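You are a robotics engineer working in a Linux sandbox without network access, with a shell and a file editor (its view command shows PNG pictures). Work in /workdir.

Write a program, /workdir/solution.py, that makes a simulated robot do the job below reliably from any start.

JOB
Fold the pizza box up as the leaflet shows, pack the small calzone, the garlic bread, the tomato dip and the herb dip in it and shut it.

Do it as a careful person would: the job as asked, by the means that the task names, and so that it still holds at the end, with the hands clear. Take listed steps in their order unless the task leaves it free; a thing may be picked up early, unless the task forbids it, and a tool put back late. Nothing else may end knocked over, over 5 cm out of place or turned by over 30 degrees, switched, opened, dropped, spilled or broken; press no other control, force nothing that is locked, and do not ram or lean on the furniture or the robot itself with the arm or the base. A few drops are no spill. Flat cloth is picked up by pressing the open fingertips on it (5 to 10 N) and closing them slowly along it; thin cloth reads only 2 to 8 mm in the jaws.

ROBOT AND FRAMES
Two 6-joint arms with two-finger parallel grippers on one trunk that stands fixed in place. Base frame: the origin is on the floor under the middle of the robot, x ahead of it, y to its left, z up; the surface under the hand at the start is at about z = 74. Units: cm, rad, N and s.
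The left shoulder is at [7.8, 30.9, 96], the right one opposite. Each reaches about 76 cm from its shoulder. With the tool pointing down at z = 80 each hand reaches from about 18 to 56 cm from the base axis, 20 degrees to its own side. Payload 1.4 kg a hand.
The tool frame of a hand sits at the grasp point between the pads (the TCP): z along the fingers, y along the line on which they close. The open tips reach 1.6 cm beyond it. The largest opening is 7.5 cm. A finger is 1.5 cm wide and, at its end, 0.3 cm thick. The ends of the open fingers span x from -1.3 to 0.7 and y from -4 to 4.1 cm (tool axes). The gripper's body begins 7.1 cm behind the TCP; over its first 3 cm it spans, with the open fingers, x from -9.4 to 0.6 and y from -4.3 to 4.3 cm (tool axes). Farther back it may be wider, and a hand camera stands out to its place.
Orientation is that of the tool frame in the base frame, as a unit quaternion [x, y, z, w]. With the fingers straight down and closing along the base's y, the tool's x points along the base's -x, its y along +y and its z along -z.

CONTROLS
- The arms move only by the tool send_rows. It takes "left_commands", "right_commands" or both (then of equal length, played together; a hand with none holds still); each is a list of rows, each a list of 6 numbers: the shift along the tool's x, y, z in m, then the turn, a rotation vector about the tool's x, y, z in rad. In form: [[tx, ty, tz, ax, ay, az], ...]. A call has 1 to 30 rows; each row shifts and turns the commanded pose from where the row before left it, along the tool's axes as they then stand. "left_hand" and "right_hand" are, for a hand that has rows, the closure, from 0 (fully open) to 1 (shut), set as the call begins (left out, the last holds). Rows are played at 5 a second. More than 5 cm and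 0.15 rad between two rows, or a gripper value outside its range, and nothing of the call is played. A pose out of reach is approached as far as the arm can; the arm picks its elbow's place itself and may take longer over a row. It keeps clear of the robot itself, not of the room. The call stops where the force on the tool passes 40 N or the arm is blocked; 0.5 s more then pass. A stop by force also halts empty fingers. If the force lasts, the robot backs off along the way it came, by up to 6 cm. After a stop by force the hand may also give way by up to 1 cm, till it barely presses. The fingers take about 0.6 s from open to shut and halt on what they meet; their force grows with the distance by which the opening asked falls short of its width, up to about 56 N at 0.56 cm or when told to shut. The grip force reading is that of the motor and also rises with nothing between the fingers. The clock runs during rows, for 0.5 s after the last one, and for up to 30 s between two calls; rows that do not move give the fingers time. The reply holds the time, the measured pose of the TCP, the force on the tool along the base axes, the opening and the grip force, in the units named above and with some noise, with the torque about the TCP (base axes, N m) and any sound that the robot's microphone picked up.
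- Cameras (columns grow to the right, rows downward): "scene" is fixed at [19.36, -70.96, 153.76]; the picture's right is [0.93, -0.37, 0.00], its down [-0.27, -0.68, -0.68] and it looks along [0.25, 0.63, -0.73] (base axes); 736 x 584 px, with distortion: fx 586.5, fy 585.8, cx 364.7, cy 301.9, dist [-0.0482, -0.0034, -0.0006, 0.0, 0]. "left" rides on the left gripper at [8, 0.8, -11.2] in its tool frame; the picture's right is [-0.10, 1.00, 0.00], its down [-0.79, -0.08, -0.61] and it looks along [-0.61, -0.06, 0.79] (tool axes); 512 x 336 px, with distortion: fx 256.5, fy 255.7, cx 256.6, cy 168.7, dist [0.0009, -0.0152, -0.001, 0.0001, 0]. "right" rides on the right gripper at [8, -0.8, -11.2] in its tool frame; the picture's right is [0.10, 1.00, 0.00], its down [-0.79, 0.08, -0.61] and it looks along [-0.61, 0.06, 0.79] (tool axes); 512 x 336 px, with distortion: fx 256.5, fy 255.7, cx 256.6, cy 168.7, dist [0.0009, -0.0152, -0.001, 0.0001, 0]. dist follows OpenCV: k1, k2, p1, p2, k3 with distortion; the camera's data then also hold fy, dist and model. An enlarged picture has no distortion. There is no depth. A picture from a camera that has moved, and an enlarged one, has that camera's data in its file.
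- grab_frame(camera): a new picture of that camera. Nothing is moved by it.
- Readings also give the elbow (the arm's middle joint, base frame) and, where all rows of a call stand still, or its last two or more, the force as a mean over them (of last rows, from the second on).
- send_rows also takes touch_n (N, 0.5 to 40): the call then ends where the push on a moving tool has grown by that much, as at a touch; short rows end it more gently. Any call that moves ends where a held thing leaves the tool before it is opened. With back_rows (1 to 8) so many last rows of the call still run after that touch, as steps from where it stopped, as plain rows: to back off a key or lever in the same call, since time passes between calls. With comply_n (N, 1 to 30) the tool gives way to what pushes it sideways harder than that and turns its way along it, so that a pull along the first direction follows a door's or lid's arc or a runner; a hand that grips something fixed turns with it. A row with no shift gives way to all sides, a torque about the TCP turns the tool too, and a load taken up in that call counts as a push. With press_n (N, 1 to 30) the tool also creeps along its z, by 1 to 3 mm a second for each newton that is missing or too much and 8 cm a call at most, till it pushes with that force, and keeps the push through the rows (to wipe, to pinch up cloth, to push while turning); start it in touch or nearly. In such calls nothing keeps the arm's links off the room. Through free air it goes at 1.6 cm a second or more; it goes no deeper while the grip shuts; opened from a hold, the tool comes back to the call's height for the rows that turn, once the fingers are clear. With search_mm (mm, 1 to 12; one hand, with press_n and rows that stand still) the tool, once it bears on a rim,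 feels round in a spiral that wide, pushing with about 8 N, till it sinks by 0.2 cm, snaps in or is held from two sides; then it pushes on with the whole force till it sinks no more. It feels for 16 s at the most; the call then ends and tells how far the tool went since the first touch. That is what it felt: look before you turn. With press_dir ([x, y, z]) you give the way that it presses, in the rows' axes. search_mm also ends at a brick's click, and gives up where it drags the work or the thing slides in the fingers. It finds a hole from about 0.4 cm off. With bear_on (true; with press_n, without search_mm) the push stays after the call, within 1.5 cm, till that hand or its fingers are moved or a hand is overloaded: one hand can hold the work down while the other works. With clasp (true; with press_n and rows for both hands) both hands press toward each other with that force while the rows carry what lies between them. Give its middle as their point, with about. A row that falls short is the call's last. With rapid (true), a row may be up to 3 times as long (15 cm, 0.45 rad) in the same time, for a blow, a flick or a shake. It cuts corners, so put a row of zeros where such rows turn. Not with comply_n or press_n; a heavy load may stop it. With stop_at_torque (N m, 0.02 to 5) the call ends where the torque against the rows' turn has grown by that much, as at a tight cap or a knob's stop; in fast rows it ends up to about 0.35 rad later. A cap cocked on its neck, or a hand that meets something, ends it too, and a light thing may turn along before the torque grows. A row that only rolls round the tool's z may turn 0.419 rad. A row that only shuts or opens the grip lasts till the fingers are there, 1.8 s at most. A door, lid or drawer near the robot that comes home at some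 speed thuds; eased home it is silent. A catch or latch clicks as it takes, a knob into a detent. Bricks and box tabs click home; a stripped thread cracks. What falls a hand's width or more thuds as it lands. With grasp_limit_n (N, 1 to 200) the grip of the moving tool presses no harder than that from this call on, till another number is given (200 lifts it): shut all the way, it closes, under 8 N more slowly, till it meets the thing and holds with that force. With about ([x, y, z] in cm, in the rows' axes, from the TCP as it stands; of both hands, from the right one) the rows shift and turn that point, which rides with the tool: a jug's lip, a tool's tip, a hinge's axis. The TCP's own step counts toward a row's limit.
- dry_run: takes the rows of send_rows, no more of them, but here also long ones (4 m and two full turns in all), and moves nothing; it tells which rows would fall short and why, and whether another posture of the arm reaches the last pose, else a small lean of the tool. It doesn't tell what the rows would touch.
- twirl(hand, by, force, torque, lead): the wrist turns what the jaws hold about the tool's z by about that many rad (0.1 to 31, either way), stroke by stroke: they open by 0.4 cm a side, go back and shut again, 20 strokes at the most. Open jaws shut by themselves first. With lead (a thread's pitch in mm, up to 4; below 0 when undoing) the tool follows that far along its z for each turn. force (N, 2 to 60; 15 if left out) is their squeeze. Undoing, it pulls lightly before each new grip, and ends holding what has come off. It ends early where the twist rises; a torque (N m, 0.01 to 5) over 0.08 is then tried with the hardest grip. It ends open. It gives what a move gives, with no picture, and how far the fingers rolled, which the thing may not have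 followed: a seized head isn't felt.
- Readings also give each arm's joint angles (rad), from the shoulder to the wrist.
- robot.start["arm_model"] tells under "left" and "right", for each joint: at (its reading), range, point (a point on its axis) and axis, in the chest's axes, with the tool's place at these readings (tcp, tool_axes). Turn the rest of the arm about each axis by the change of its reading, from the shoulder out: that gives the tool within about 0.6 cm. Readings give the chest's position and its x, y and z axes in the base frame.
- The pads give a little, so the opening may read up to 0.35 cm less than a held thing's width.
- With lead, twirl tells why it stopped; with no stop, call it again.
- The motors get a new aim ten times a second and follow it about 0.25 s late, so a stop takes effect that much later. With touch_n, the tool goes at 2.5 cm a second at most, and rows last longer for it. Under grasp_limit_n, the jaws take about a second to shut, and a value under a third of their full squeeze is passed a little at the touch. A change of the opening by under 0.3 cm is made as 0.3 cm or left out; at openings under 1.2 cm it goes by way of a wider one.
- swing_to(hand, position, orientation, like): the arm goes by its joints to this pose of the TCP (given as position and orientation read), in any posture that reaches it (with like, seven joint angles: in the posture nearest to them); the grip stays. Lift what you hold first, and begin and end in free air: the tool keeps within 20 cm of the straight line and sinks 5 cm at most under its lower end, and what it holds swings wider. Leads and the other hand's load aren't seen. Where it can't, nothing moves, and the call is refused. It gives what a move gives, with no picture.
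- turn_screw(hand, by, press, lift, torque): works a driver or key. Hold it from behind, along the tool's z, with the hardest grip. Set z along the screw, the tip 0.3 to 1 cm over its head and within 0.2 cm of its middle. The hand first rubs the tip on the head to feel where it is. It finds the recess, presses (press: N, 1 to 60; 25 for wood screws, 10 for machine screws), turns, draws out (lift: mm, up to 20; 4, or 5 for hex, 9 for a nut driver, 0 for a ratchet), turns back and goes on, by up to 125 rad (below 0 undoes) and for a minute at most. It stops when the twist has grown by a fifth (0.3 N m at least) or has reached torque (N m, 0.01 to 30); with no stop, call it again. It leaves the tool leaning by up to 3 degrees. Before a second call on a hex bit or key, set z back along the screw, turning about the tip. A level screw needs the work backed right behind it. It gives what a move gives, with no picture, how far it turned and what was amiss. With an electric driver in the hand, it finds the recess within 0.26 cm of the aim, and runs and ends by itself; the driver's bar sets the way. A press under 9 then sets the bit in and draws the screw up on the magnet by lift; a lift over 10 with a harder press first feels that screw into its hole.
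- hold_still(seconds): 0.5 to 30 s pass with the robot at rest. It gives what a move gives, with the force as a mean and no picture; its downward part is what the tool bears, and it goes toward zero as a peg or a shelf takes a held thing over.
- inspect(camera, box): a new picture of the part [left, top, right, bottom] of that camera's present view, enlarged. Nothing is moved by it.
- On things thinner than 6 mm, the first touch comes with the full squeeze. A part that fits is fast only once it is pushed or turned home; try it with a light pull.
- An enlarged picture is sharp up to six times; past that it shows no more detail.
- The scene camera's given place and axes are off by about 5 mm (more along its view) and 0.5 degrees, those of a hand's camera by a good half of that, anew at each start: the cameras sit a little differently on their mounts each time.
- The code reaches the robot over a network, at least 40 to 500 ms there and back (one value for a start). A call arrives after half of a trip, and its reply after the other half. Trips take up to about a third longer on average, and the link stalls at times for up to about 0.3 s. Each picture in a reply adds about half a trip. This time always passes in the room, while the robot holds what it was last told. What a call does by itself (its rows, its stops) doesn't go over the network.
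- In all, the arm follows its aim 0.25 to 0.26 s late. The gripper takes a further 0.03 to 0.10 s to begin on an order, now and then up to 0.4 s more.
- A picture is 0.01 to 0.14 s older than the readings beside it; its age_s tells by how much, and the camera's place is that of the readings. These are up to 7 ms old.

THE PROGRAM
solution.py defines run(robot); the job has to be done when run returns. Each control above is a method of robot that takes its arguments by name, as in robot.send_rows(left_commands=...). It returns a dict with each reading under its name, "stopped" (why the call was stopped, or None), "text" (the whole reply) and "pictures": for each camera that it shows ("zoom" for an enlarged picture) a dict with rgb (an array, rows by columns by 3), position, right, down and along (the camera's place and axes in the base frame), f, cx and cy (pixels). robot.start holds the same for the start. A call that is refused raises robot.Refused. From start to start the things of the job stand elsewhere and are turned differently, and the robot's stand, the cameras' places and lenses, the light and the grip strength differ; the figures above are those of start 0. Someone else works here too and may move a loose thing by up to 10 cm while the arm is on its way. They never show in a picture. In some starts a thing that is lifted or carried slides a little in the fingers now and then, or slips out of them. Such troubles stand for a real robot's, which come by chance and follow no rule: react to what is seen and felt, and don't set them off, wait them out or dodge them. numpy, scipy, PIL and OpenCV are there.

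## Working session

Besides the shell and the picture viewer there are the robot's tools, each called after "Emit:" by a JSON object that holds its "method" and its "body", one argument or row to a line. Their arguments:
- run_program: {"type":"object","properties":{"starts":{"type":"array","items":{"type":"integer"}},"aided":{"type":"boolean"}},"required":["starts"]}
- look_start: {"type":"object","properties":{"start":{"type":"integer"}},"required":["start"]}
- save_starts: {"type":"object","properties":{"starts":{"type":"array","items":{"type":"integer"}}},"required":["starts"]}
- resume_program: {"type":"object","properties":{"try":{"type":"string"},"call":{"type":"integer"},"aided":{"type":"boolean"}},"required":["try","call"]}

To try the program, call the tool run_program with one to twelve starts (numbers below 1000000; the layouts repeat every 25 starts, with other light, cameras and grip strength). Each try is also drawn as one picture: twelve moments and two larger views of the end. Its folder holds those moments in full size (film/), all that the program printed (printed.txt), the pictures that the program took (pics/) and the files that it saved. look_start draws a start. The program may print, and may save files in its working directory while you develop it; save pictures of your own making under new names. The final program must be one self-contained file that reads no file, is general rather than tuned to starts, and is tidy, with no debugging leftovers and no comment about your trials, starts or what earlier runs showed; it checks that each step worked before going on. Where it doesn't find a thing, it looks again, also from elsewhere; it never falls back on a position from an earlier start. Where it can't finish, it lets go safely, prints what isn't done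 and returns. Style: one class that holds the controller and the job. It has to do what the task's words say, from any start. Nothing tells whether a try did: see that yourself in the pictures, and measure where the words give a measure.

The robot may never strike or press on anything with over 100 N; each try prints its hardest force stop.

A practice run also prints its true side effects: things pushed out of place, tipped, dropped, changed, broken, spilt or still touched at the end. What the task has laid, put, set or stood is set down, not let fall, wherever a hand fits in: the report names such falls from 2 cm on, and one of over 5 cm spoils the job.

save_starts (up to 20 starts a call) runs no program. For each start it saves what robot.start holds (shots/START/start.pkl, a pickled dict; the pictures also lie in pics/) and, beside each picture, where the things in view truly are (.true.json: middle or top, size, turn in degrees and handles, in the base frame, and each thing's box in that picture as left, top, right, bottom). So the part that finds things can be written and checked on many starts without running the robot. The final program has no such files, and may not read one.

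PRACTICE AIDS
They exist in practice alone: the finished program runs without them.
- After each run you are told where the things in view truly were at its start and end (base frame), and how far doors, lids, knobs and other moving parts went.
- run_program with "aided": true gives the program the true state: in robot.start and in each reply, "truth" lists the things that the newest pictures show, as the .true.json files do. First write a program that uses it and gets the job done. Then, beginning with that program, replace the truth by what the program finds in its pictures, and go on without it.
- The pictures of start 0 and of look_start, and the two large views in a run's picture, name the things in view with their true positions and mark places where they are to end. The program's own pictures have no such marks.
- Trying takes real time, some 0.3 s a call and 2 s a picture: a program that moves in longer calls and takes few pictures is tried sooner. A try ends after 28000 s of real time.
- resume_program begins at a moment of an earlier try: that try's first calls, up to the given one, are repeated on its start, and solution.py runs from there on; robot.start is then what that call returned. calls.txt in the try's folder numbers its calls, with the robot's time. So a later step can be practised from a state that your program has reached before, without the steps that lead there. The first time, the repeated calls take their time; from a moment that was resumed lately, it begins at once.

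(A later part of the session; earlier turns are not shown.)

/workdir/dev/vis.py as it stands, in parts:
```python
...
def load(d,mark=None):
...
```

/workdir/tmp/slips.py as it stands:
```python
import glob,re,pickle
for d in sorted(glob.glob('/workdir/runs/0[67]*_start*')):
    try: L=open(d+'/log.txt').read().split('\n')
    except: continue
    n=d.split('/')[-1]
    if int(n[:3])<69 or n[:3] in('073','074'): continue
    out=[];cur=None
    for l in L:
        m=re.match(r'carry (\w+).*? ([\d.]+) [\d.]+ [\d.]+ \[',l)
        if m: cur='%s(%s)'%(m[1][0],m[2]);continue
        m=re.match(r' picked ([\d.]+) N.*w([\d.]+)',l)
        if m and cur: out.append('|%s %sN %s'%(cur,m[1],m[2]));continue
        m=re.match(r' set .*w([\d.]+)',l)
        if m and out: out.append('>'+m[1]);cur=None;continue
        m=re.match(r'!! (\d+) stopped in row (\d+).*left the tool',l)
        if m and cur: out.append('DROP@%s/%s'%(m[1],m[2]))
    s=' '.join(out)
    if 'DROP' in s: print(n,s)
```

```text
truly, at the start (base frame, cm): pizza box middle [43.3, 0.0, 74.1], turned 9.0 degrees; small calzone middle [69.2, 46.6, 76.5], turned -163.0 degrees; pizza box inside top [43.2, 0.1, 74.3], turned 9.0 degrees; garlic bread middle [56.6, 42.8, 76.2], turned -163.0 degrees; tomato dip middle [52.3, -36.5, 75.5], turned -138.0 degrees; herb dip middle [27.2, -24.6, 75.5], turned 47.0 degrees; pizza box left front ear middle [33.4, -14.6, 74.1], turned to -0.0 degrees (shut 90.0, open 0.0); pizza box left lid wing middle [28.2, 22.9, 74.1], turned to 0.0 degrees (shut 90.0, open 0.0); pizza box lid middle [39.3, 24.4, 74.1], turned to 0.0 degrees (shut 90.0, open 0.0); pizza box left side middle [31.3, -2.0, 74.1], turned to 0.0 degrees (shut 90.0, open 0.0); pizza box left back ear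 middle [29.3, 10.4, 74.1], turned to 0.0 degrees (shut 90.0, open 0.0); pizza box back wall middle [41.2, 12.4, 74.1], turned to -0.0 degrees (shut 90.0, open 0.0); pizza box front wall middle [45.3, -12.5, 74.1], turned to -0.0 degrees (shut 90.0, open 0.0); pizza box lid flap middle [37.4, 35.9, 74.1], turned to 0.0 degrees (shut 90.0, open 0.0); pizza box wall top middle [45.8, -15.2, 74.1], turned to -0.0 degrees (shut 90.0, open 0.0); pizza box inner wall middle [46.2, -18.0, 74.1], turned to 0.0 degrees (shut 90.0, open 0.0)
truly, at the end (base frame, cm): pizza box middle [41.1, -11.1, 74.1], turned 9.0 degrees; pizza box inside top [41.1, -10.9, 74.3], turned 9.0 degrees; pizza box left front ear middle [36.0, -21.9, 76.6], turned to 89.6 degrees (shut 90.0, open 0.0); pizza box wall top middle [42.6, -20.8, 79.1], turned to 87.8 degrees (shut 90.0, open 0.0); pizza box front wall middle [42.7, -21.2, 76.6], turned to 89.4 degrees (shut 90.0, open 0.0); pizza box inner wall middle [42.6, -20.5, 76.7], turned to 91.3 degrees (shut 90.0, open 0.0); pizza box lid flap middle [42.5, -20.0, 76.4], turned to 85.3 degrees (shut 90.0, open 0.0); pizza box left side middle [31.5, -12.6, 76.6], turned to 89.6 degrees (shut 90.0, open 0.0); pizza box left lid wing middle [31.9, -12.1, 76.8], turned to 88.3 degrees (shut 90.0, open 0.0); pizza box lid middle [41.0, -10.4, 78.7], turned to 94.4 degrees (shut 90.0, open 0.0); pizza box right lid wing middle [50.1, -9.2, 76.8], turned to 88.5 degrees (shut 90.0, open 0.0); pizza box right side middle [50.6, -9.6, 76.6], turned to 89.6 degrees (shut 90.0, open 0.0); pizza box left back ear middle [32.7, -2.5, 76.6], turned to 89.5 degrees (shut 90.0, open 0.0); serving board middle [63.5, 45.0, 74.5], turned 107.0 degrees;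 pizza box back wall middle [39.5, -1.0, 76.6], turned to 87.5 degrees (shut 90.0, open 0.0); pizza box right back ear middle [46.4, -0.3, 76.6], turned to 89.5 degrees (shut 90.0, open 0.0)
truly, parts that move: pizza box left front ear turns from 90 (shut) to 0 (open) degrees: -0 at the start, -31.3 to 136 on the way, 89.6 at the end; pizza box left lid wing turns from 90 (shut) to 0 (open) degrees: 0 at the start, -1.1 to 148.2 on the way, 88.3 at the end; pizza box lid turns from 90 (shut) to 0 (open) degrees: 0 at the start, -1.4 to 94.4 on the way, 94.4 at the end; pizza box left side turns from 90 (shut) to 0 (open) degrees: 0 at the start, 0 to 143.6 on the way, 89.6 at the end; pizza box left back ear turns from 90 (shut) to 0 (open) degrees: 0 at the start, -17.6 to 147.5 on the way, 89.5 at the end; pizza box back wall turns from 90 (shut) to 0 (open) degrees: -0 at the start, -2.1 to 90.6 on the way, 87.5 at the end; pizza box front wall turns from 90 (shut) to 0 (open) degrees: -0 at the start, -0 to 93.4 on the way, 89.4 at the end; pizza box lid flap turns from 90 (shut) to 0 (open) degrees: 0 at the start, -19.5 to 112.9 on the way, 85.3 at the end

start 94: the program ran to its end; ended at 1938 s after 1408 calls; force stops 0; side effects: none; picture: runs/080_start94/film.png
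truly, at the start (base frame, cm): pizza box middle [50.5, -18.0, 74.1], turned 6.0 degrees; small calzone middle [55.3, 47.6, 76.5], turned -83.0 degrees; pizza box inside top [50.4, -17.9, 74.3], turned 6.0 degrees; garlic bread middle [56.8, 34.4, 76.2], turned -83.0 degrees; tomato dip middle [41.4, -53.7, 75.5], turned -66.0 degrees; herb dip middle [51.1, -47.0, 75.5], turned -86.0 degrees; pizza box left side middle [38.4, -19.2, 74.1], turned to 0.0 degrees (shut 90.0, open 0.0); pizza box left back ear middle [37.2, -6.7, 74.1], turned to 0.0 degrees (shut 90.0, open 0.0); pizza box left front ear middle [39.6, -31.9, 74.1], turned to -0.0 degrees (shut 90.0, open 0.0); serving board middle [55.9, 41.6, 74.5], turned -173.0 degrees; pizza box back wall middle [49.2, -5.5, 74.1], turned to -0.0 degrees (shut 90.0, open 0.0); pizza box front wall middle [51.7, -30.6, 74.1], turned to -0.0 degrees (shut 90.0, open 0.0); pizza box wall top middle [51.9, -33.4, 74.1], turned to -0.0 degrees (shut 90.0, open 0.0); pizza box inner wall middle [52.2, -36.1, 74.1], turned to 0.0 degrees (shut 90.0, open 0.0); pizza box left lid wing middle [37.0, 5.8, 74.1], turned to 0.0 degrees (shut 90.0, open 0.0); pizza box right side middle [62.5, -16.9, 74.1], turned to 0.0 degrees (shut 90.0, open 0.0)
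truly, at the end (base frame, cm): pizza box middle [39.5, -11.6, 74.1], turned 5.0 degrees; pizza box left front ear middle [33.7, -22.1, 76.6], turned to 89.6 degrees (shut 90.0, open 0.0); pizza box wall top middle [40.4, -21.4, 79.1], turned to 87.7 degrees (shut 90.0, open 0.0); pizza box front wall middle [40.4, -21.8, 76.6], turned to 89.4 degrees (shut 90.0, open 0.0); pizza box inner wall middle [40.4, -21.1, 76.7], turned to 91.4 degrees (shut 90.0, open 0.0); pizza box lid flap middle [40.3, -20.6, 76.4], turned to 85.3 degrees (shut 90.0, open 0.0); pizza box left side middle [29.9, -12.5, 76.6], turned to 89.6 degrees (shut 90.0, open 0.0); pizza box left lid wing middle [30.2, -12.1, 76.8], turned to 87.9 degrees (shut 90.0, open 0.0); pizza box lid middle [39.4, -10.9, 78.7], turned to 94.4 degrees (shut 90.0, open 0.0); serving board middle [55.9, 41.6, 74.5], turned -173.0 degrees; pizza box right lid wing middle [48.7, -10.3, 76.8], turned to 88.1 degrees (shut 90.0, open 0.0); pizza box right side middle [49.1, -10.7, 76.6], turned to 89.6 degrees (shut 90.0, open 0.0); pizza box left back ear middle [31.7, -2.5, 76.6], turned to 89.5 degrees (shut 90.0, open 0.0); pizza box back wall middle [38.5, -1.4, 76.6], turned to 87.5 degrees (shut 90.0, open 0.0)
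truly, parts that move: pizza box left side turns from 90 (shut) to 0 (open) degrees: 0 at the start, 0 to 142.4 on the way, 89.6 at the end; pizza box left back ear turns from 90 (shut) to 0 (open) degrees: 0 at the start, -13.7 to 156.9 on the way, 89.5 at the end; pizza box left front ear turns from 90 (shut) to 0 (open) degrees: -0 at the start, -31.6 to 144.8 on the way, 89.6 at the end; pizza box back wall turns from 90 (shut) to 0 (open) degrees: -0 at the start, -1.8 to 90.7 on the way, 87.5 at the end; pizza box front wall turns from 90 (shut) to 0 (open) degrees: -0 at the start, -0 to 93 on the way, 89.4 at the end; pizza box wall top turns from 90 (shut) to 0 (open) degrees: -0 at the start, -1.6 to 98.4 on the way, 87.7 at the end; pizza box inner wall turns from 90 (shut) to 0 (open) degrees: 0 at the start, -1.5 to 110.6 on the way, 91.4 at the end; pizza box left lid wing turns from 90 (shut) to 0 (open) degrees: 0 at the start, -0.7 to 147 on the way, 87.9 at the end
Could not raise the sides and fold the front ears in: the box does not look as it should.

start 112: the program ran to its end; ended at 1989 s after 1371 calls; force stops 0; side effects: none; picture: runs/080_start112/film.png
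truly, at the start (base frame, cm): pizza box middle [47.7, -13.2, 74.1], turned 14.0 degrees; small calzone middle [42.3, 38.5, 76.5], turned 30.0 degrees; pizza box inside top [47.7, -13.0, 74.3], turned 14.0 degrees; garlic bread middle [53.8, 45.0, 76.2], turned 31.0 degrees; tomato dip middle [43.4, -47.7, 75.5], turned 139.0 degrees; herb dip middle [75.4, -34.4, 75.5], turned -166.0 degrees; serving board middle [47.6, 41.4, 74.5], turned -59.0 degrees; pizza box left side middle [36.0, -16.1, 74.1], turned to 0.0 degrees (shut 90.0, open 0.0); pizza box left front ear middle [39.0, -28.5, 74.1], turned to -0.0 degrees (shut 90.0, open 0.0); pizza box front wall middle [50.8, -25.4, 74.1], turned to -0.0 degrees (shut 90.0, open 0.0); pizza box left back ear middle [33.0, -3.9, 74.1], turned to 0.0 degrees (shut 90.0, open 0.0); pizza box wall top middle [51.4, -28.1, 74.1], turned to -0.0 degrees (shut 90.0, open 0.0); pizza box inner wall middle [52.1, -30.8, 74.1], turned to 0.0 degrees (shut 90.0, open 0.0); pizza box back wall middle [44.7, -0.9, 74.1], turned to -0.0 degrees (shut 90.0, open 0.0); pizza box lid flap middle [39.0, 22.1, 74.1], turned to 0.0 degrees (shut 90.0, open 0.0); pizza box right side middle [59.5, -10.3, 74.1], turned to 0.0 degrees (shut 90.0, open 0.0)
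truly, at the end (base frame, cm): pizza box middle [39.2, -18.0, 74.1], turned 4.0 degrees; pizza box left front ear middle [33.1, -28.3, 76.6], turned to 89.6 degrees (shut 90.0, open 0.0); pizza box wall top middle [39.8, -27.8, 79.1], turned to 87.1 degrees (shut 90.0, open 0.0); pizza box front wall middle [39.9, -28.2, 76.6], turned to 89.4 degrees (shut 90.0, open 0.0); pizza box inner wall middle [39.8, -27.5, 76.7], turned to 92.0 degrees (shut 90.0, open 0.0); pizza box lid flap middle [39.8, -27.0, 76.4], turned to 85.8 degrees (shut 90.0, open 0.0); pizza box left side middle [29.6, -18.6, 76.6], turned to 89.6 degrees (shut 90.0, open 0.0); pizza box left lid wing middle [30.0, -18.2, 76.8], turned to 88.6 degrees (shut 90.0, open 0.0); pizza box lid middle [39.2, -17.3, 78.7], turned to 94.0 degrees (shut 90.0, open 0.0); serving board middle [50.8, 42.2, 74.5], turned -51.0 degrees; pizza box right lid wing middle [48.4, -17.0, 76.8], turned to 88.6 degrees (shut 90.0, open 0.0); pizza box right side middle [48.9, -17.4, 76.6], turned to 89.6 degrees (shut 90.0, open 0.0); pizza box left back ear middle [31.7, -8.6, 76.6], turned to 90.0 degrees (shut 90.0, open 0.0); pizza box back wall middle [38.6, -7.8, 76.6], turned to 87.9 degrees (shut 90.0, open 0.0); pizza box right back ear middle [45.5, -7.8, 76.6], turned to 89.9 degrees (shut 90.0, open 0.0)
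truly, parts that move: pizza box left side turns from 90 (shut) to 0 (open) degrees: 0 at the start, 0 to 143.3 on the way, 89.6 at the end; pizza box left front ear turns from 90 (shut) to 0 (open) degrees: -0 at the start, -33.4 to 141.5 on the way, 89.6 at the end; pizza box front wall turns from 90 (shut) to 0 (open) degrees: -0 at the start, -0 to 92.7 on the way, 89.4 at the end; pizza box left back ear turns from 90 (shut) to 0 (open) degrees: 0 at the start, -16.7 to 160.1 on the way, 90 at the end; pizza box wall top turns from 90 (shut) to 0 (open) degrees: -0 at the start, -1.7 to 98.4 on the way, 87.1 at the end; pizza box inner wall turns from 90 (shut) to 0 (open) degrees: 0 at the start, -1.5 to 109.2 on the way, 92 at the end; pizza box back wall turns from 90 (shut) to 0 (open) degrees: -0 at the start, -1.7 to 90.6 on the way, 87.9 at the end; pizza box lid flap turns from 90 (shut) to 0 (open) degrees: 0 at the start, -19.4 to 116.1 on the way, 85.8 at the end

start 113: the program ran to its end; ended at 1852 s after 1602 calls; force stops 0; side effects: none; picture: runs/080_start113/film.png
truly, at the start (base frame, cm): pizza box middle [42.6, -7.0, 74.1], turned -6.0 degrees; small calzone middle [49.6, 47.8, 76.5], turned 158.0 degrees; pizza box inside top [42.6, -6.9, 74.3], turned -6.0 degrees; garlic bread middle [37.4, 52.8, 76.2], turned 158.0 degrees; tomato dip middle [60.3, -23.1, 75.5], turned -110.0 degrees; herb dip middle [39.4, -35.6, 75.5], turned 147.0 degrees; pizza box left lid wing middle [34.2, 19.1, 74.1], turned to 0.0 degrees (shut 90.0, open 0.0); pizza box left side middle [30.5, -5.7, 74.1], turned to 0.0 degrees (shut 90.0, open 0.0); pizza box left front ear middle [29.1, -18.4, 74.1], turned to -0.0 degrees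 (shut 90.0, open 0.0); pizza box lid middle [45.3, 17.5, 74.1], turned to 0.0 degrees (shut 90.0, open 0.0); pizza box front wall middle [41.2, -19.6, 74.1], turned to -0.0 degrees (shut 90.0, open 0.0); pizza box left back ear middle [31.9, 6.8, 74.1], turned to 0.0 degrees (shut 90.0, open 0.0); pizza box wall top middle [40.9, -22.4, 74.1], turned to -0.0 degrees (shut 90.0, open 0.0); pizza box lid flap middle [46.5, 29.1, 74.1], turned to 0.0 degrees (shut 90.0, open 0.0); pizza box inner wall middle [40.6, -25.1, 74.1], turned to 0.0 degrees (shut 90.0, open 0.0); pizza box back wall middle [43.9, 5.5, 74.1], turned to -0.0 degrees (shut 90.0, open 0.0)
truly, at the end (base frame, cm): pizza box middle [39.5, -13.1, 74.1], turned 3.0 degrees; pizza box inside top [39.5, -12.9, 74.3], turned 3.0 degrees; pizza box left front ear middle [33.4, -23.3, 76.6], turned to 89.6 degrees (shut 90.0, open 0.0); pizza box wall top middle [40.1, -22.9, 79.1], turned to 87.0 degrees (shut 90.0, open 0.0); pizza box front wall middle [40.1, -23.3, 76.6], turned to 89.4 degrees (shut 90.0, open 0.0); pizza box inner wall middle [40.1, -22.5, 76.7], turned to 92.2 degrees (shut 90.0, open 0.0); pizza box lid flap middle [40.0, -22.1, 76.4], turned to 85.3 degrees (shut 90.0, open 0.0); serving board middle [44.1, 50.2, 74.5], turned 68.0 degrees; pizza box left side middle [29.9, -13.7, 76.6], turned to 89.6 degrees (shut 90.0, open 0.0); pizza box left lid wing middle [30.2, -13.2, 76.8], turned to 88.0 degrees (shut 90.0, open 0.0); pizza box lid middle [39.5, -12.4, 78.7], turned to 94.4 degrees (shut 90.0, open 0.0); pizza box right lid wing middle [48.7, -12.1, 76.8], turned to 88.6 degrees (shut 90.0, open 0.0); pizza box right side middle [49.2, -12.5, 76.6], turned to 89.6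 degrees (shut 90.0, open 0.0); pizza box left back ear middle [32.0, -3.7, 76.6], turned to 89.4 degrees (shut 90.0, open 0.0); pizza box back wall middle [38.9, -2.8, 76.6], turned to 87.5 degrees (shut 90.0, open 0.0); pizza box right back ear middle [45.8, -2.9, 76.6], turned to 89.4 degrees (shut 90.0, open 0.0)
truly, parts that move: pizza box left lid wing turns from 90 (shut) to 0 (open) degrees: 0 at the start, -0.5 to 147.4 on the way, 88 at the end; pizza box left side turns from 90 (shut) to 0 (open) degrees: 0 at the start, 0 to 143.6 on the way, 89.6 at the end; pizza box left front ear turns from 90 (shut) to 0 (open) degrees: -0 at the start, -32.5 to 136.4 on the way, 89.6 at the end; pizza box lid turns from 90 (shut) to 0 (open) degrees: 0 at the start, -1.4 to 94.5 on the way, 94.4 at the end; pizza box front wall turns from 90 (shut) to 0 (open) degrees: -0 at the start, -0 to 93.3 on the way, 89.4 at the end; pizza box left back ear turns from 90 (shut) to 0 (open) degrees: 0 at the start, -17.6 to 149.4 on the way, 89.4 at the end; pizza box wall top turns from 90 (shut) to 0 (open) degrees: -0 at the start, -1.4 to 98.4 on the way, 87 at the end; pizza box lid flap turns from 90 (shut) to 0 (open) degrees: 0 at the start, -18.5 to 112.2 on the way, 85.3 at the end

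start 114: the program ran to its end; ended at 1656 s after 1424 calls; force stops 0; side effects: none; picture: runs/080_start114/film.png
truly, at the start (base frame, cm): pizza box middle [39.1, -3.2, 74.1], turned 37.0 degrees; small calzone middle [51.5, 46.0, 76.5], turned 87.0 degrees; pizza box inside top [39.0, -3.1, 74.3], turned 37.0 degrees; garlic bread middle [52.4, 59.1, 76.2], turned 87.0 degrees; tomato dip middle [27.3, -39.6, 75.5], turned -32.0 degrees; herb dip middle [38.1, -34.3, 75.5], turned 176.0 degrees; pizza box left side middle [29.5, -10.6, 74.1], turned to 0.0 degrees (shut 90.0, open 0.0); pizza box right lid wing middle [32.7, 23.4, 74.1], turned to 0.0 degrees (shut 90.0, open 0.0); pizza box right back ear middle [41.1, 14.1, 74.1], turned to 0.0 degrees (shut 90.0, open 0.0); pizza box left front ear middle [37.3, -20.7, 74.1], turned to -0.0 degrees (shut 90.0, open 0.0); pizza box lid middle [24.1, 16.4, 74.1], turned to -0.0 degrees (shut 90.0, open 0.0); pizza box back wall middle [31.4, 6.8, 74.1], turned to -0.0 degrees (shut 90.0, open 0.0); pizza box left back ear middle [21.9, -0.6, 74.1], turned to 0.0 degrees (shut 90.0, open 0.0); pizza box front wall middle [46.8, -13.3, 74.1], turned to -0.0 degrees (shut 90.0, open 0.0); pizza box wall top middle [48.5, -15.5, 74.1], turned to -0.0 degrees (shut 90.0, open 0.0); pizza box lid flap middle [17.0, 25.7, 74.1], turned to 0.0 degrees (shut 90.0, open 0.0)
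truly, at the end (base frame, cm): pizza box middle [40.4, -8.2, 74.1], turned 10.0 degrees; pizza box left front ear middle [35.5, -19.1, 76.6], turned to 89.6 degrees (shut 90.0, open 0.0); pizza box wall top middle [42.1, -17.9, 79.1], turned to 88.8 degrees (shut 90.0, open 0.0); pizza box front wall middle [42.2, -18.2, 76.6], turned to 89.4 degrees (shut 90.0, open 0.0); pizza box inner wall middle [42.1, -17.5, 76.7], turned to 90.3 degrees (shut 90.0, open 0.0); pizza box lid flap middle [42.0, -17.1, 76.4], turned to 85.3 degrees (shut 90.0, open 0.0); pizza box left side middle [30.9, -9.9, 76.6], turned to 89.6 degrees (shut 90.0, open 0.0); pizza box left lid wing middle [31.2, -9.4, 76.8], turned to 88.2 degrees (shut 90.0, open 0.0); serving board middle [52.0, 51.9, 74.5], turned -3.0 degrees; pizza box lid middle [40.3, -7.5, 78.7], turned to 94.4 degrees (shut 90.0, open 0.0); pizza box right lid wing middle [49.4, -6.2, 76.8], turned to 88.2 degrees (shut 90.0, open 0.0); pizza box right side middle [49.9, -6.5, 76.6], turned to 89.6 degrees (shut 90.0, open 0.0); pizza box back wall middle [38.6, 1.9, 76.6], turned to 87.5 degrees (shut 90.0, open 0.0)
truly, parts that move: pizza box left side turns from 90 (shut) to 0 (open) degrees: 0 at the start, 0 to 143.7 on the way, 89.6 at the end; pizza box right lid wing turns from 90 (shut) to 0 (open) degrees: 0 at the start, -0.5 to 148.7 on the way, 88.2 at the end; pizza box right back ear turns from 90 (shut) to 0 (open) degrees: 0 at the start, -23.4 to 159.2 on the way, 89.5 at the end; pizza box left front ear turns from 90 (shut) to 0 (open) degrees: -0 at the start, -32.3 to 132.5 on the way, 89.6 at the end; pizza box lid turns from 90 (shut) to 0 (open) degrees: -0 at the start, -1.4 to 94.4 on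 the way, 94.4 at the end; pizza box back wall turns from 90 (shut) to 0 (open) degrees: -0 at the start, -1.6 to 90.6 on the way, 87.5 at the end; pizza box left back ear turns from 90 (shut) to 0 (open) degrees: 0 at the start, -17.7 to 149.1 on the way, 89.4 at the end; pizza box front wall turns from 90 (shut) to 0 (open) degrees: -0 at the start, -0 to 93.3 on the way, 89.4 at the end

start 115: the program ran to its end; ended at 1860 s after 1387 calls; force stops 0; side effects: none; picture: runs/080_start115/film.png
truly, at the start (base frame, cm): pizza box middle [48.3, -2.3, 74.1], turned 16.0 degrees; small calzone middle [66.5, 50.4, 76.5], turned 156.0 degrees; pizza box inside top [48.3, -2.2, 74.3], turned 16.0 degrees; garlic bread middle [54.5, 55.9, 76.2], turned 156.0 degrees; tomato dip middle [70.2, -27.2, 75.5], turned -51.0 degrees; herb dip middle [58.3, -28.5, 75.5], turned 173.0 degrees; pizza box lid flap middle [38.6, 32.7, 74.1], turned to 0.0 degrees (shut 90.0, open 0.0); pizza box left front ear middle [40.1, -17.9, 74.1], turned to -0.0 degrees (shut 90.0, open 0.0); pizza box left lid wing middle [30.9, 18.8, 74.1], turned to 0.0 degrees (shut 90.0, open 0.0); pizza box inner wall middle [53.2, -19.8, 74.1], turned to 0.0 degrees (shut 90.0, open 0.0); pizza box lid middle [41.7, 21.5, 74.1], turned to 0.0 degrees (shut 90.0, open 0.0); pizza box wall top middle [52.5, -17.2, 74.1], turned to -0.0 degrees (shut 90.0, open 0.0); pizza box front wall middle [51.7, -14.5, 74.1], turned to -0.0 degrees (shut 90.0, open 0.0); pizza box right lid wing middle [52.4, 24.8, 74.1], turned to 0.0 degrees (shut 90.0, open 0.0); serving board middle [61.1, 53.0, 74.5], turned 66.0 degrees
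truly, at the end (base frame, cm): pizza box middle [42.0, -10.5, 74.1], turned 5.0 degrees; pizza box inside top [42.0, -10.3, 74.3], turned 5.0 degrees; pizza box left front ear middle [36.1, -20.8, 76.6], turned to 89.6 degrees (shut 90.0, open 0.0); pizza box wall top middle [42.9, -20.3, 79.1], turned to 89.0 degrees (shut 90.0, open 0.0); pizza box front wall middle [42.9, -20.6, 76.6], turned to 89.4 degrees (shut 90.0, open 0.0); pizza box inner wall middle [42.8, -19.9, 76.7], turned to 90.2 degrees (shut 90.0, open 0.0); pizza box lid flap middle [42.8, -19.4, 76.4], turned to 85.3 degrees (shut 90.0, open 0.0); pizza box left side middle [32.4, -11.3, 76.6], turned to 89.6 degrees (shut 90.0, open 0.0); pizza box left lid wing middle [32.8, -10.8, 76.8], turned to 88.2 degrees (shut 90.0, open 0.0); pizza box lid middle [42.0, -9.8, 78.7], turned to 94.4 degrees (shut 90.0, open 0.0); pizza box right lid wing middle [51.2, -9.2, 76.8], turned to 88.2 degrees (shut 90.0, open 0.0); pizza box right side middle [51.7, -9.7, 76.6], turned to 89.6 degrees (shut 90.0, open 0.0); serving board middle [61.1, 53.0, 74.5], turned 66.0 degrees; pizza box back wall middle [41.2, -0.2, 76.6], turned to 87.5 degrees (shut 90.0, open 0.0); pizza box right back ear middle [48.1, -0.1, 76.6], turned to 89.5 degrees (shut 90.0, open 0.0)
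truly, parts that move: pizza box lid flap turns from 90 (shut) to 0 (open) degrees: 0 at the start, -20.5 to 108.9 on the way, 85.3 at the end; pizza box left front ear turns from 90 (shut) to 0 (open) degrees: -0 at the start, -32.6 to 140.7 on the way, 89.6 at the end; pizza box left lid wing turns from 90 (shut) to 0 (open) degrees: 0 at the start, 0 to 148.1 on the way, 88.2 at the end; pizza box inner wall turns from 90 (shut) to 0 (open) degrees: 0 at the start, -1.4 to 107.5 on the way, 90.2 at the end; pizza box lid turns from 90 (shut) to 0 (open) degrees: 0 at the start, -1.7 to 94.4 on the way, 94.4 at the end; pizza box wall top turns from 90 (shut) to 0 (open) degrees: -0 at the start, -1.6 to 98.4 on the way, 89 at the end; pizza box front wall turns from 90 (shut) to 0 (open) degrees: -0 at the start, -0 to 93.4 on the way, 89.4 at the end; pizza box right lid wing turns from 90 (shut) to 0 (open) degrees: 0 at the start, 0 to 148.1 on the way, 88.2 at the end

start 116: the program ran to its end; ended at 1979 s after 1491 calls; force stops 0; side effects: none; picture: runs/080_start116/film.png
truly, at the start (base frame, cm): pizza box middle [53.2, 2.7, 74.1], turned 24.0 degrees; small calzone middle [68.3, 44.4, 76.5], turned 142.0 degrees; pizza box inside top [53.1, 2.8, 74.3], turned 24.0 degrees; garlic bread middle [57.9, 52.5, 76.2], turned 142.0 degrees; tomato dip middle [53.0, -25.7, 75.5], turned 99.0 degrees; herb dip middle [65.2, -33.5, 75.5], turned -94.0 degrees; pizza box lid flap middle [38.5, 35.9, 74.1], turned to 0.0 degrees (shut 90.0, open 0.0); pizza box lid middle [43.2, 25.3, 74.1], turned to 0.0 degrees (shut 90.0, open 0.0); serving board middle [63.6, 48.2, 74.5], turned 52.0 degrees; pizza box right lid wing middle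 [53.3, 30.1, 74.1], turned to 0.0 degrees (shut 90.0, open 0.0); pizza box left lid wing middle [32.9, 21.1, 74.1], turned to 0.0 degrees (shut 90.0, open 0.0); pizza box left front ear middle [47.3, -13.9, 74.1], turned to -0.0 degrees (shut 90.0, open 0.0)
truly, at the end (base frame, cm): pizza box middle [40.1, -10.9, 74.1], turned 4.0 degrees; pizza box inside top [40.1, -10.7, 74.3], turned 4.0 degrees; pizza box left front ear middle [34.0, -21.2, 76.6], turned to 89.6 degrees (shut 90.0, open 0.0); pizza box wall top middle [40.8, -20.7, 79.1], turned to 89.4 degrees (shut 90.0, open 0.0); pizza box front wall middle [40.8, -21.1, 76.6], turned to 89.4 degrees (shut 90.0, open 0.0); pizza box inner wall middle [40.7, -20.4, 76.6], turned to 89.9 degrees (shut 90.0, open 0.0); pizza box lid flap middle [40.7, -19.9, 76.4], turned to 85.2 degrees (shut 90.0, open 0.0); pizza box left side middle [30.5, -11.5, 76.6], turned to 89.6 degrees (shut 90.0, open 0.0); pizza box left lid wing middle [30.9, -11.0, 76.8], turned to 88.1 degrees (shut 90.0, open 0.0); pizza box lid middle [40.1, -10.2, 78.7], turned to 94.4 degrees (shut 90.0, open 0.0); pizza box right lid wing middle [49.4, -9.9, 76.8], turned to 88.1 degrees (shut 90.0, open 0.0); pizza box right side middle [49.8, -10.3, 76.6], turned to 89.6 degrees (shut 90.0, open 0.0); serving board middle [61.2, 47.4, 74.5], turned 52.0 degrees; pizza box back wall middle [39.5, -0.7, 76.6], turned to 87.5 degrees (shut 90.0, open 0.0); pizza box right back ear middle [46.4, -0.6, 76.6], turned to 89.4 degrees (shut 90.0, open 0.0)
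truly, parts that move: pizza box lid flap turns from 90 (shut) to 0 (open) degrees: 0 at the start, -19.3 to 110.4 on the way, 85.2 at the end; pizza box lid turns from 90 (shut) to 0 (open) degrees: 0 at the start, -1.4 to 94.5 on the way, 94.4 at the end; pizza box right lid wing turns from 90 (shut) to 0 (open) degrees: 0 at the start, -0.8 to 148.3 on the way, 88.1 at the end; pizza box left lid wing turns from 90 (shut) to 0 (open) degrees: 0 at the start, -0.1 to 148.3 on the way, 88.1 at the end; pizza box left front ear turns from 90 (shut) to 0 (open) degrees: -0 at the start, -30.6 to 149.1 on the way, 89.6 at the end; pizza box left back ear turns from 90 (shut) to 0 (open) degrees: 0 at the start, -18.1 to 160.4 on the way, 89.4 at the end; pizza box back wall turns from 90 (shut) to 0 (open) degrees: -0 at the start, -3.4 to 90.7 on the way, 87.5 at the end; pizza box right back ear turns from 90 (shut) to 0 (open) degrees: 0 at the start, -24.1 to 156.8 on the way, 89.4 at the end

start 117: the program ran to its end; ended at 1800 s after 1370 calls; force stops 0; side effects: none; picture: runs/080_start117/film.png
truly, at the start (base frame, cm): pizza box middle [40.8, -0.7, 74.1], turned 31.0 degrees; small calzone middle [42.9, 41.4, 76.5], turned 66.0 degrees; pizza box inside top [40.7, -0.6, 74.3], turned 31.0 degrees; garlic bread middle [48.4, 53.4, 76.2], turned 66.0 degrees; tomato dip middle [62.5, -39.5, 75.5], turned -77.0 degrees; herb dip middle [46.9, -35.0, 75.5], turned -40.0 degrees; pizza box lid middle [28.0, 20.4, 74.1], turned to 0.0 degrees (shut 90.0, open 0.0); pizza box right lid wing middle [37.4, 26.5, 74.1], turned to 0.0 degrees (shut 90.0, open 0.0); pizza box back wall middle [34.3, 10.1, 74.1], turned to -0.0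 degrees (shut 90.0, open 0.0); pizza box right back ear middle [44.7, 16.3, 74.1], turned to 0.0 degrees (shut 90.0, open 0.0); pizza box lid flap middle [22.0, 30.4, 74.1], turned to 0.0 degrees (shut 90.0, open 0.0); pizza box left lid wing middle [18.3, 15.0, 74.1], turned to 0.0 degrees (shut 90.0, open 0.0); pizza box left back ear middle [24.0, 3.8, 74.1], turned to 0.0 degrees (shut 90.0, open 0.0); pizza box left side middle [30.5, -7.0, 74.1], turned to 0.0 degrees (shut 90.0, open 0.0); pizza box left front ear middle [37.1, -17.9, 74.1], turned to 0.0 degrees (shut 90.0, open 0.0); pizza box right side middle [51.2, 5.6, 74.1], turned to 0.0 degrees (shut 90.0, open 0.0)
truly, at the end (base frame, cm): pizza box middle [38.1, -14.4, 74.1], turned 6.0 degrees; pizza box left front ear middle [32.4, -24.8, 76.6], turned to 89.6 degrees (shut 90.0, open 0.0); pizza box wall top middle [39.1, -24.2, 79.1], turned to 87.8 degrees (shut 90.0, open 0.0); pizza box front wall middle [39.1, -24.5, 76.6], turned to 89.4 degrees (shut 90.0, open 0.0); pizza box inner wall middle [39.0, -23.8, 76.7], turned to 91.3 degrees (shut 90.0, open 0.0); serving board middle [45.5, 46.8, 74.5], turned -24.0 degrees; pizza box left side middle [28.5, -15.3, 76.6], turned to 89.6 degrees (shut 90.0, open 0.0); pizza box right front ear middle [45.8, -23.5, 76.6], turned to 89.6 degrees (shut 90.0, open 0.0); pizza box left lid wing middle [28.8, -14.9, 76.8], turned to 88.2 degrees (shut 90.0, open 0.0); pizza box lid middle [38.0, -13.7, 78.7], turned to 94.4 degrees (shut 90.0, open 0.0); pizza box right lid wing middle [47.3, -13.0, 76.8], turned to 88.4 degrees (shut 90.0, open 0.0); pizza box right side middle [47.7, -13.4, 76.6], turned to 89.6 degrees (shut 90.0, open 0.0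); pizza box left back ear middle [30.2, -5.3, 76.6], turned to 89.5 degrees (shut 90.0, open 0.0); pizza box back wall middle [37.1, -4.2, 76.6], turned to 87.5 degrees (shut 90.0, open 0.0)
truly, parts that move: pizza box lid turns from 90 (shut) to 0 (open) degrees: 0 at the start, -1.5 to 94.5 on the way, 94.4 at the end; pizza box right lid wing turns from 90 (shut) to 0 (open) degrees: 0 at the start, -0.1 to 148.8 on the way, 88.4 at the end; pizza box back wall turns from 90 (shut) to 0 (open) degrees: -0 at the start, -3.7 to 90.6 on the way, 87.5 at the end; pizza box right back ear turns from 90 (shut) to 0 (open) degrees: 0 at the start, -23.4 to 157.7 on the way, 89.5 at the end; pizza box lid flap turns from 90 (shut) to 0 (open) degrees: 0 at the start, -19.3 to 111.2 on the way, 85.3 at the end; pizza box left lid wing turns from 90 (shut) to 0 (open) degrees: 0 at the start, -1 to 148.1 on the way, 88.2 at the end; pizza box left back ear turns from 90 (shut) to 0 (open) degrees: 0 at the start, -16.4 to 150.3 on the way, 89.5 at the end; pizza box left side turns from 90 (shut) to 0 (open) degrees: 0 at the start, 0 to 143.2 on the way, 89.6 at the end
```

```bash
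cd /workdir; sed -i "s/if 'DROP' in s: print(n,s)/if n[:3]==sys.argv[1]: print(n,s)/; s/^import glob/import sys,glob/; s/0\[67\]\*_start/0*_start/; s/r'carry (/r'carry\\\\S* (/" tmp/slips.py; python3 tmp/slips.py 080; grep -H "FAIL\|!!\|carry-shift\|travel miss" runs/080*/log.txt | cut -c10-170; cat > tmp/board.py <<'E'
import sys,pickle,glob
for d in sorted(glob.glob('/workdir/runs/'+sys.argv[1])):
    last={};o=[]
    for c,p,r,t in pickle.load(open(d+'/pics.pkl','rb')):
        for n in sys.argv[2:]:
            if n in t:
                v=(*t[n]['centre'],t[n]['yaw'],t[n].get('tilt'))
                if n not in last or max(abs(a-b) for a,b in zip(v[:3],last[n][0]))>.3: o.append('%s %s..%d %s'%(n[:3],last.get(n,(0,0))[1],t[n]['t'],v));last[n]=[v,0]
                last[n][1]=t[n]['t']
    print(d[-12:],*o,sep='\n  ')
E
python3 tmp/board.py 080_start112 'serving board'; grep "==\|place" runs/080_start112/log.txt | cut -c1-100
```

```text
080_start109 |h(0.0) 7.0N 4.55 >4.55 |t(0.6) 8.0N 4.52 >4.52 |g(2.1) 2.8N 4.21 >3.62 |c(13.8) 3.2N 4.99 >4.99 |c(2.6) 3.1N 4.76 >4.35 |t(0.4) 7.4N 4.52 >4.49 |h(0.0) 4.6N 4.61 >4.61
080_start110 |h(0.1) 6.0N 4.53 >4.53 |t(0.0) 7.0N 4.53 >4.53 |c(1.3) 4.1N 4.74 >4.77 |g(0.6) 4.8N 3.88 >3.88 |t(0.0) 5.9N 4.50 >4.50 |h(0.0) 6.2N 4.50 >4.50
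080_start112 |c(0.0) 3.5N 4.79 >4.79 |g(0.9) 3.5N 3.80 >3.80 |t(0.0) 4.9N 4.62 >4.59 |h(6.1) 7.5N 4.39 >4.39
080_start113 |h(0.0) 7.0N 4.56 >4.56 |t(1.0) 7.7N 4.54 >4.54 |c(0.0) 3.0N 4.75 >4.75 |g(0.0) 3.9N 3.88 >3.87 |t(0.5) 6.8N 4.56 >4.56 |h(0.0) 7.4N 4.54 >4.54
080_start114 |t(0.0) 7.9N 4.55 >4.55 |h(0.0) 8.3N 4.51 DROP@167/13 |h(0.0) 7.9N 4.51 >4.51 |c(0.0) 3.7N 4.76 >4.76 |g(2.0) 4.2N 3.81 >3.81 |t(0.0) 8.2N 4.55 >4.55 |h(0.0) 3.6N 4.55 >4.41
080_start115 |h(0.2) 6.1N 4.52 >4.52 |c(4.8) 5.5N 4.81 >4.81 |g(1.5) 3.8N 3.91 >3.91 |t(2.7) 3.8N 4.58 >4.43 |h(0.4) 7.4N 4.54 >4.54
080_start116 |t(0.0) 7.3N 4.56 >4.56 |g(2.5) 3.9N 3.91 >3.91 |c(4.2) 4.4N 4.79 >4.79 |t(0.4) 7.3N 4.56 >4.56 |h(2.1) 4.6N 4.59 >4.59
080_start117 |h(0.0) 9.1N 4.62 >4.62 |c(0.0) 4.1N 4.79 >4.79 |g(0.2) 4.9N 3.70 >3.70 |t(1.6) 9.0N 4.62 >4.59 |h(0.0) 7.0N 4.52 >4.52
080_start94 |c(5.9) 3.7N 4.81 >4.81 |g(1.3) 4.6N 3.90 >3.90 |t(0.0) 6.0N 4.58 >4.58 |h(0.0) 7.4N 4.52 >4.52
080_start96 |h(0.0) 7.2N 4.56 >4.56 |t(0.0) 8.7N 4.56 >4.56 |g(0.9) 3.1N 4.00 >4.00 |c(5.5) 3.8N 4.78 >4.80 |t(0.0) 7.5N 4.55 >4.55 |h(0.0) 8.6N 4.58 >4.58
080_start99 |t(0.0) 8.6N 4.60 >4.60 |h(0.3) 6.3N 4.53 >4.51 |g(0.5) 4.3N 3.84 >3.84 |c(3.8) 3.0N 4.76 >4.78 |t(0.0) 4.2N 4.60 >4.60 |h(0.0) 6.7N 4.55 >4.55
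start109/log.txt:!! 738 stopped in row 4 (right hand): the held thing left the tool; the comma
start109/log.txt:!! 791 heard click, click
start109/log.txt:carry-shift calzone 13.7 0.2 1.9 [4.95 4.95 4.95 4.95 4.95]
start109/log.txt:carry-shift calzone 13.8 0.2 1.9 [4.95 4.95 4.95 4.95 4.95]
start110/log.txt:!! 762 heard click, click
start112/log.txt:!! 717 heard click, click
start113/log.txt:!! 901 stopped in row 3 (right hand): the held thing left the tool; the comma
start113/log.txt:!! 942 heard click, click
start114/log.txt:!! 167 stopped in row 13 (right hand): the held thing left the tool; the comm
start114/log.txt:!! 802 heard click, click
start115/log.txt:!! 712 stopped in row 3 (right hand): the held thing left the tool; the comma
start115/log.txt:!! 741 heard click, click
start116/log.txt:!! 758 stopped in row 3 (right hand): the held thing left the tool; the comma
start116/log.txt:!! 764 stopped in row 3 (right hand): the held thing left the tool; the comma
start116/log.txt:!! 794 heard click, click
start117/log.txt:!! 695 stopped in row 4 (right hand): the held thing left the tool; the comma
start117/log.txt:!! 699 stopped in row 3 (right hand): the held thing left the tool; the comma
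start117/log.txt:!! 740 heard click, click
start94/log.txt:FAIL 366 raise_sides:2012 raise_side:1971 look:1303 RuntimeError: the box does not look as it should
start94/log.txt:!! 754 heard click, click
start94/log.txt:travel miss left [7. 44. -85. 45. -4. 2.]
start96/log.txt:!! 752 stopped in row 3 (right hand): the held thing left the tool; the comma
start96/log.txt:!! 782 heard click, click
start99/log.txt:!! 743 stopped in row 4 (right hand): the held thing left the tool; the comma
start99/log.txt:!! 775 heard click, click
080_start112
  ser 0..5 (47.6, 41.4, 74.5, -59.0, 0)
  ser 105..310 (50.8, 42.3, 74.5, -51.0, 0)
== calibrate: call 81, 144 s, real 124
== find_things: call 100, 181 s, real 150
== make_room: call 104, 190 s, real 155
place [40.5 -11.5 14. ] cost 2.2+0.0 21
place [43.5 -11.5 6. ] cost 2.3+0.0 32
== start_sides: call 290, 421 s, real 555
place [40.5 -11.5 14. ] cost 1.6+0.0 20
place [42. -8. 21.] cost 1.9+0.0 7
place [42. -8. 21.] cost 2.3+0.0 7
== raise_sides: call 484, 696 s, real 972
== fold_back_ears: call 536, 779 s, real 1083
place [42. -10. 20.] cost 4.0+0.0 7
== roll_front: call 765, 1050 s, real 1543
place [42. -8. 20.] cost 0.9+0.0 7
place [42. -8. 20.] cost 1.4+0.0 7
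place [42. -8. 20.] cost 0.8+0.0 7
== set_back_ears: call 836, 1186 s, real 1808
place [43. -14.5 15. ] cost 1.7+0.0 22
place [43. -17. 19.] cost 0.0+0.0 7
place [44. -20. 17.] cost 0.8+0.0 7
== fold_wings: call 981, 1424 s, real 2295
place [40. -12. 9.] cost 0.4+0.0 12
place [38.5 -19.5 1. ] cost 1.6+0.0 37
== fold_flap: call 1047, 1534 s, real 2508
== calzone: call 1101, 1612 s, real 2586
== garlic: call 1153, 1685 s, real 2662
== tomato: call 1191, 1742 s, real 2713
== herb: call 1261, 1824 s, real 2789
== shut: call 1371, 1989 s, real 3087
```

```bash
cd /workdir && grep -B14 -A8 "FAIL" runs/080_start94/log.txt | cut -c1-170
```

```text
place [43.5 -9. 6. ] cost 2.3+0.0 30
 around 260 l [-10.4 4.9 7.4] e [0.1 -0.1 0.1] F [0 0 0] w7.50
look 284 0.68 [43.7 -9.8 3.4] ls=43(43)
== start_sides: call 284, 398 s, real 524
place [39. -9. 2.] cost 3.5+0.0 7
look 301 0.48 [40.1 -8.7 3.2]
look 304 0.47 [40. -8.8 2.7]
look 307 0.47 [39.9 -8.7 2.7] rs=50(41)
look 320 0.61 [39.3 -6.1 2.4] fr=45(42)
look 335 0.64 [39.2 -6.4 2.4] fr=13(13)
 over 349 l [-7.1 -0.9 1.8] e [0.9 -0.9 0.5] F [-1 0 5] w0.21 ls=142 lbe=-14 lfe=-17
look 360 0.30 [40.1 -5.9 3.5] ERR [1.2 0.4 0.7] ls=58(91)
look 363 0.28 [40.2 -6.1 2.9] ERR [1.3 0.2 0. ] ls=58(92)
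look 366 0.27 [40.2 -6.2 2.6] ERR [1.3 0.2 -0.4] ls=66(92)
FAIL 366 raise_sides:2012 raise_side:1971 look:1303 RuntimeError: the box does not look as it should
 end
look 398 0.73 [39.3 -6.3 3.5] fr=15(14) ls=84(85) lfe=-14(-14) rs=42(41) rfe=-5(-6)
look 415 0.71 [39. -6.1 3.9] ls=84(86)
place [42. -3. 21.] cost 3.1+0.0 7
 ear 447 r [-3.7 -8. 1.6] e [0.2 0. -0.2] F [2 -2 -1] w7.46 lfe=145
 by l [-9.5 0.4 0.8] e [0.1 0.2 -0.4] F [-1 2 12] w0.20
look 462 0.69 [42.4 -3.3 20.9] ls=84(85) lfe=83(83)
 over 478 l [8.1 2.7 1.7] e [0.1 -0.3 0.4] F [0 -1 5] w0.20 rs=146 rbe=-24 rfe=-25
```

```bash
cd /workdir && ls && ls src dev && wc -l src/* && cat dev/build.py && cat src/z_run.py
```

```text
dev
pics
runs
shots
solution.py
src
start0
tmp
dev:
base.py
base0.py
begin.py
build.py
cal0.py
cal1.py
cal_0.py
cam.py
dbg.py
dev.py
dry.py
drym.py
drypack.py
e1.py
e2.py
fit0.py
keys.py
l.sh
last.sh
lay.py
lays.py
lk.py
map1.py
map2.py
mont.py
off.py
old_steps.py
old_steps2.py
poses.json
probe.py
r.sh
sent.py
sub.py
swing2d.py
t.py
vis.py
x1.py
x10.py
x11.py
x12.py
x13.py
x14.py
x15.py
x2.py
x3.py
x4.py
x5.py
x6.py
x7.py
x8.py
x9.py
y1.py

src:
a_geom.py
b_vision.py
c_motion.py
d_looking.py
e_ways.py
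f_steps.py
z_run.py
   416 src/a_geom.py
   312 src/b_vision.py
   375 src/c_motion.py
   255 src/d_looking.py
   341 src/e_ways.py
   836 src/f_steps.py
     4 src/z_run.py
  2539 total
# usage: build.py LASTSTEP [rundir-prefix mark]...
import sys,glob,pickle,base64,zlib
src=''.join(open(f).read() for f in sorted(glob.glob('/workdir/src/[a-y]_*.py')))
state=[]
for r,mark in zip(sys.argv[2::2],sys.argv[3::2]):
    d=sorted(glob.glob('/workdir/runs/%s*'%r))[0];m=pickle.loads(pickle.load(open(d+'/marks.pkl','rb'))[mark])
    m['reading']={k:v for k,v in m['reading'].items() if k not in('pictures','truth')}
    state.append(base64.b64encode(zlib.compress(pickle.dumps(m))).decode());print(d.split('/')[-1],'call',m['calls'])
open('/workdir/solution.py','w').write(src+'\nLAST=%r\n'%sys.argv[1]+open('/workdir/dev/dev.py').read()+'\nSTATE=%r\n'%state)


def run(robot):
    Job(robot).run()
```

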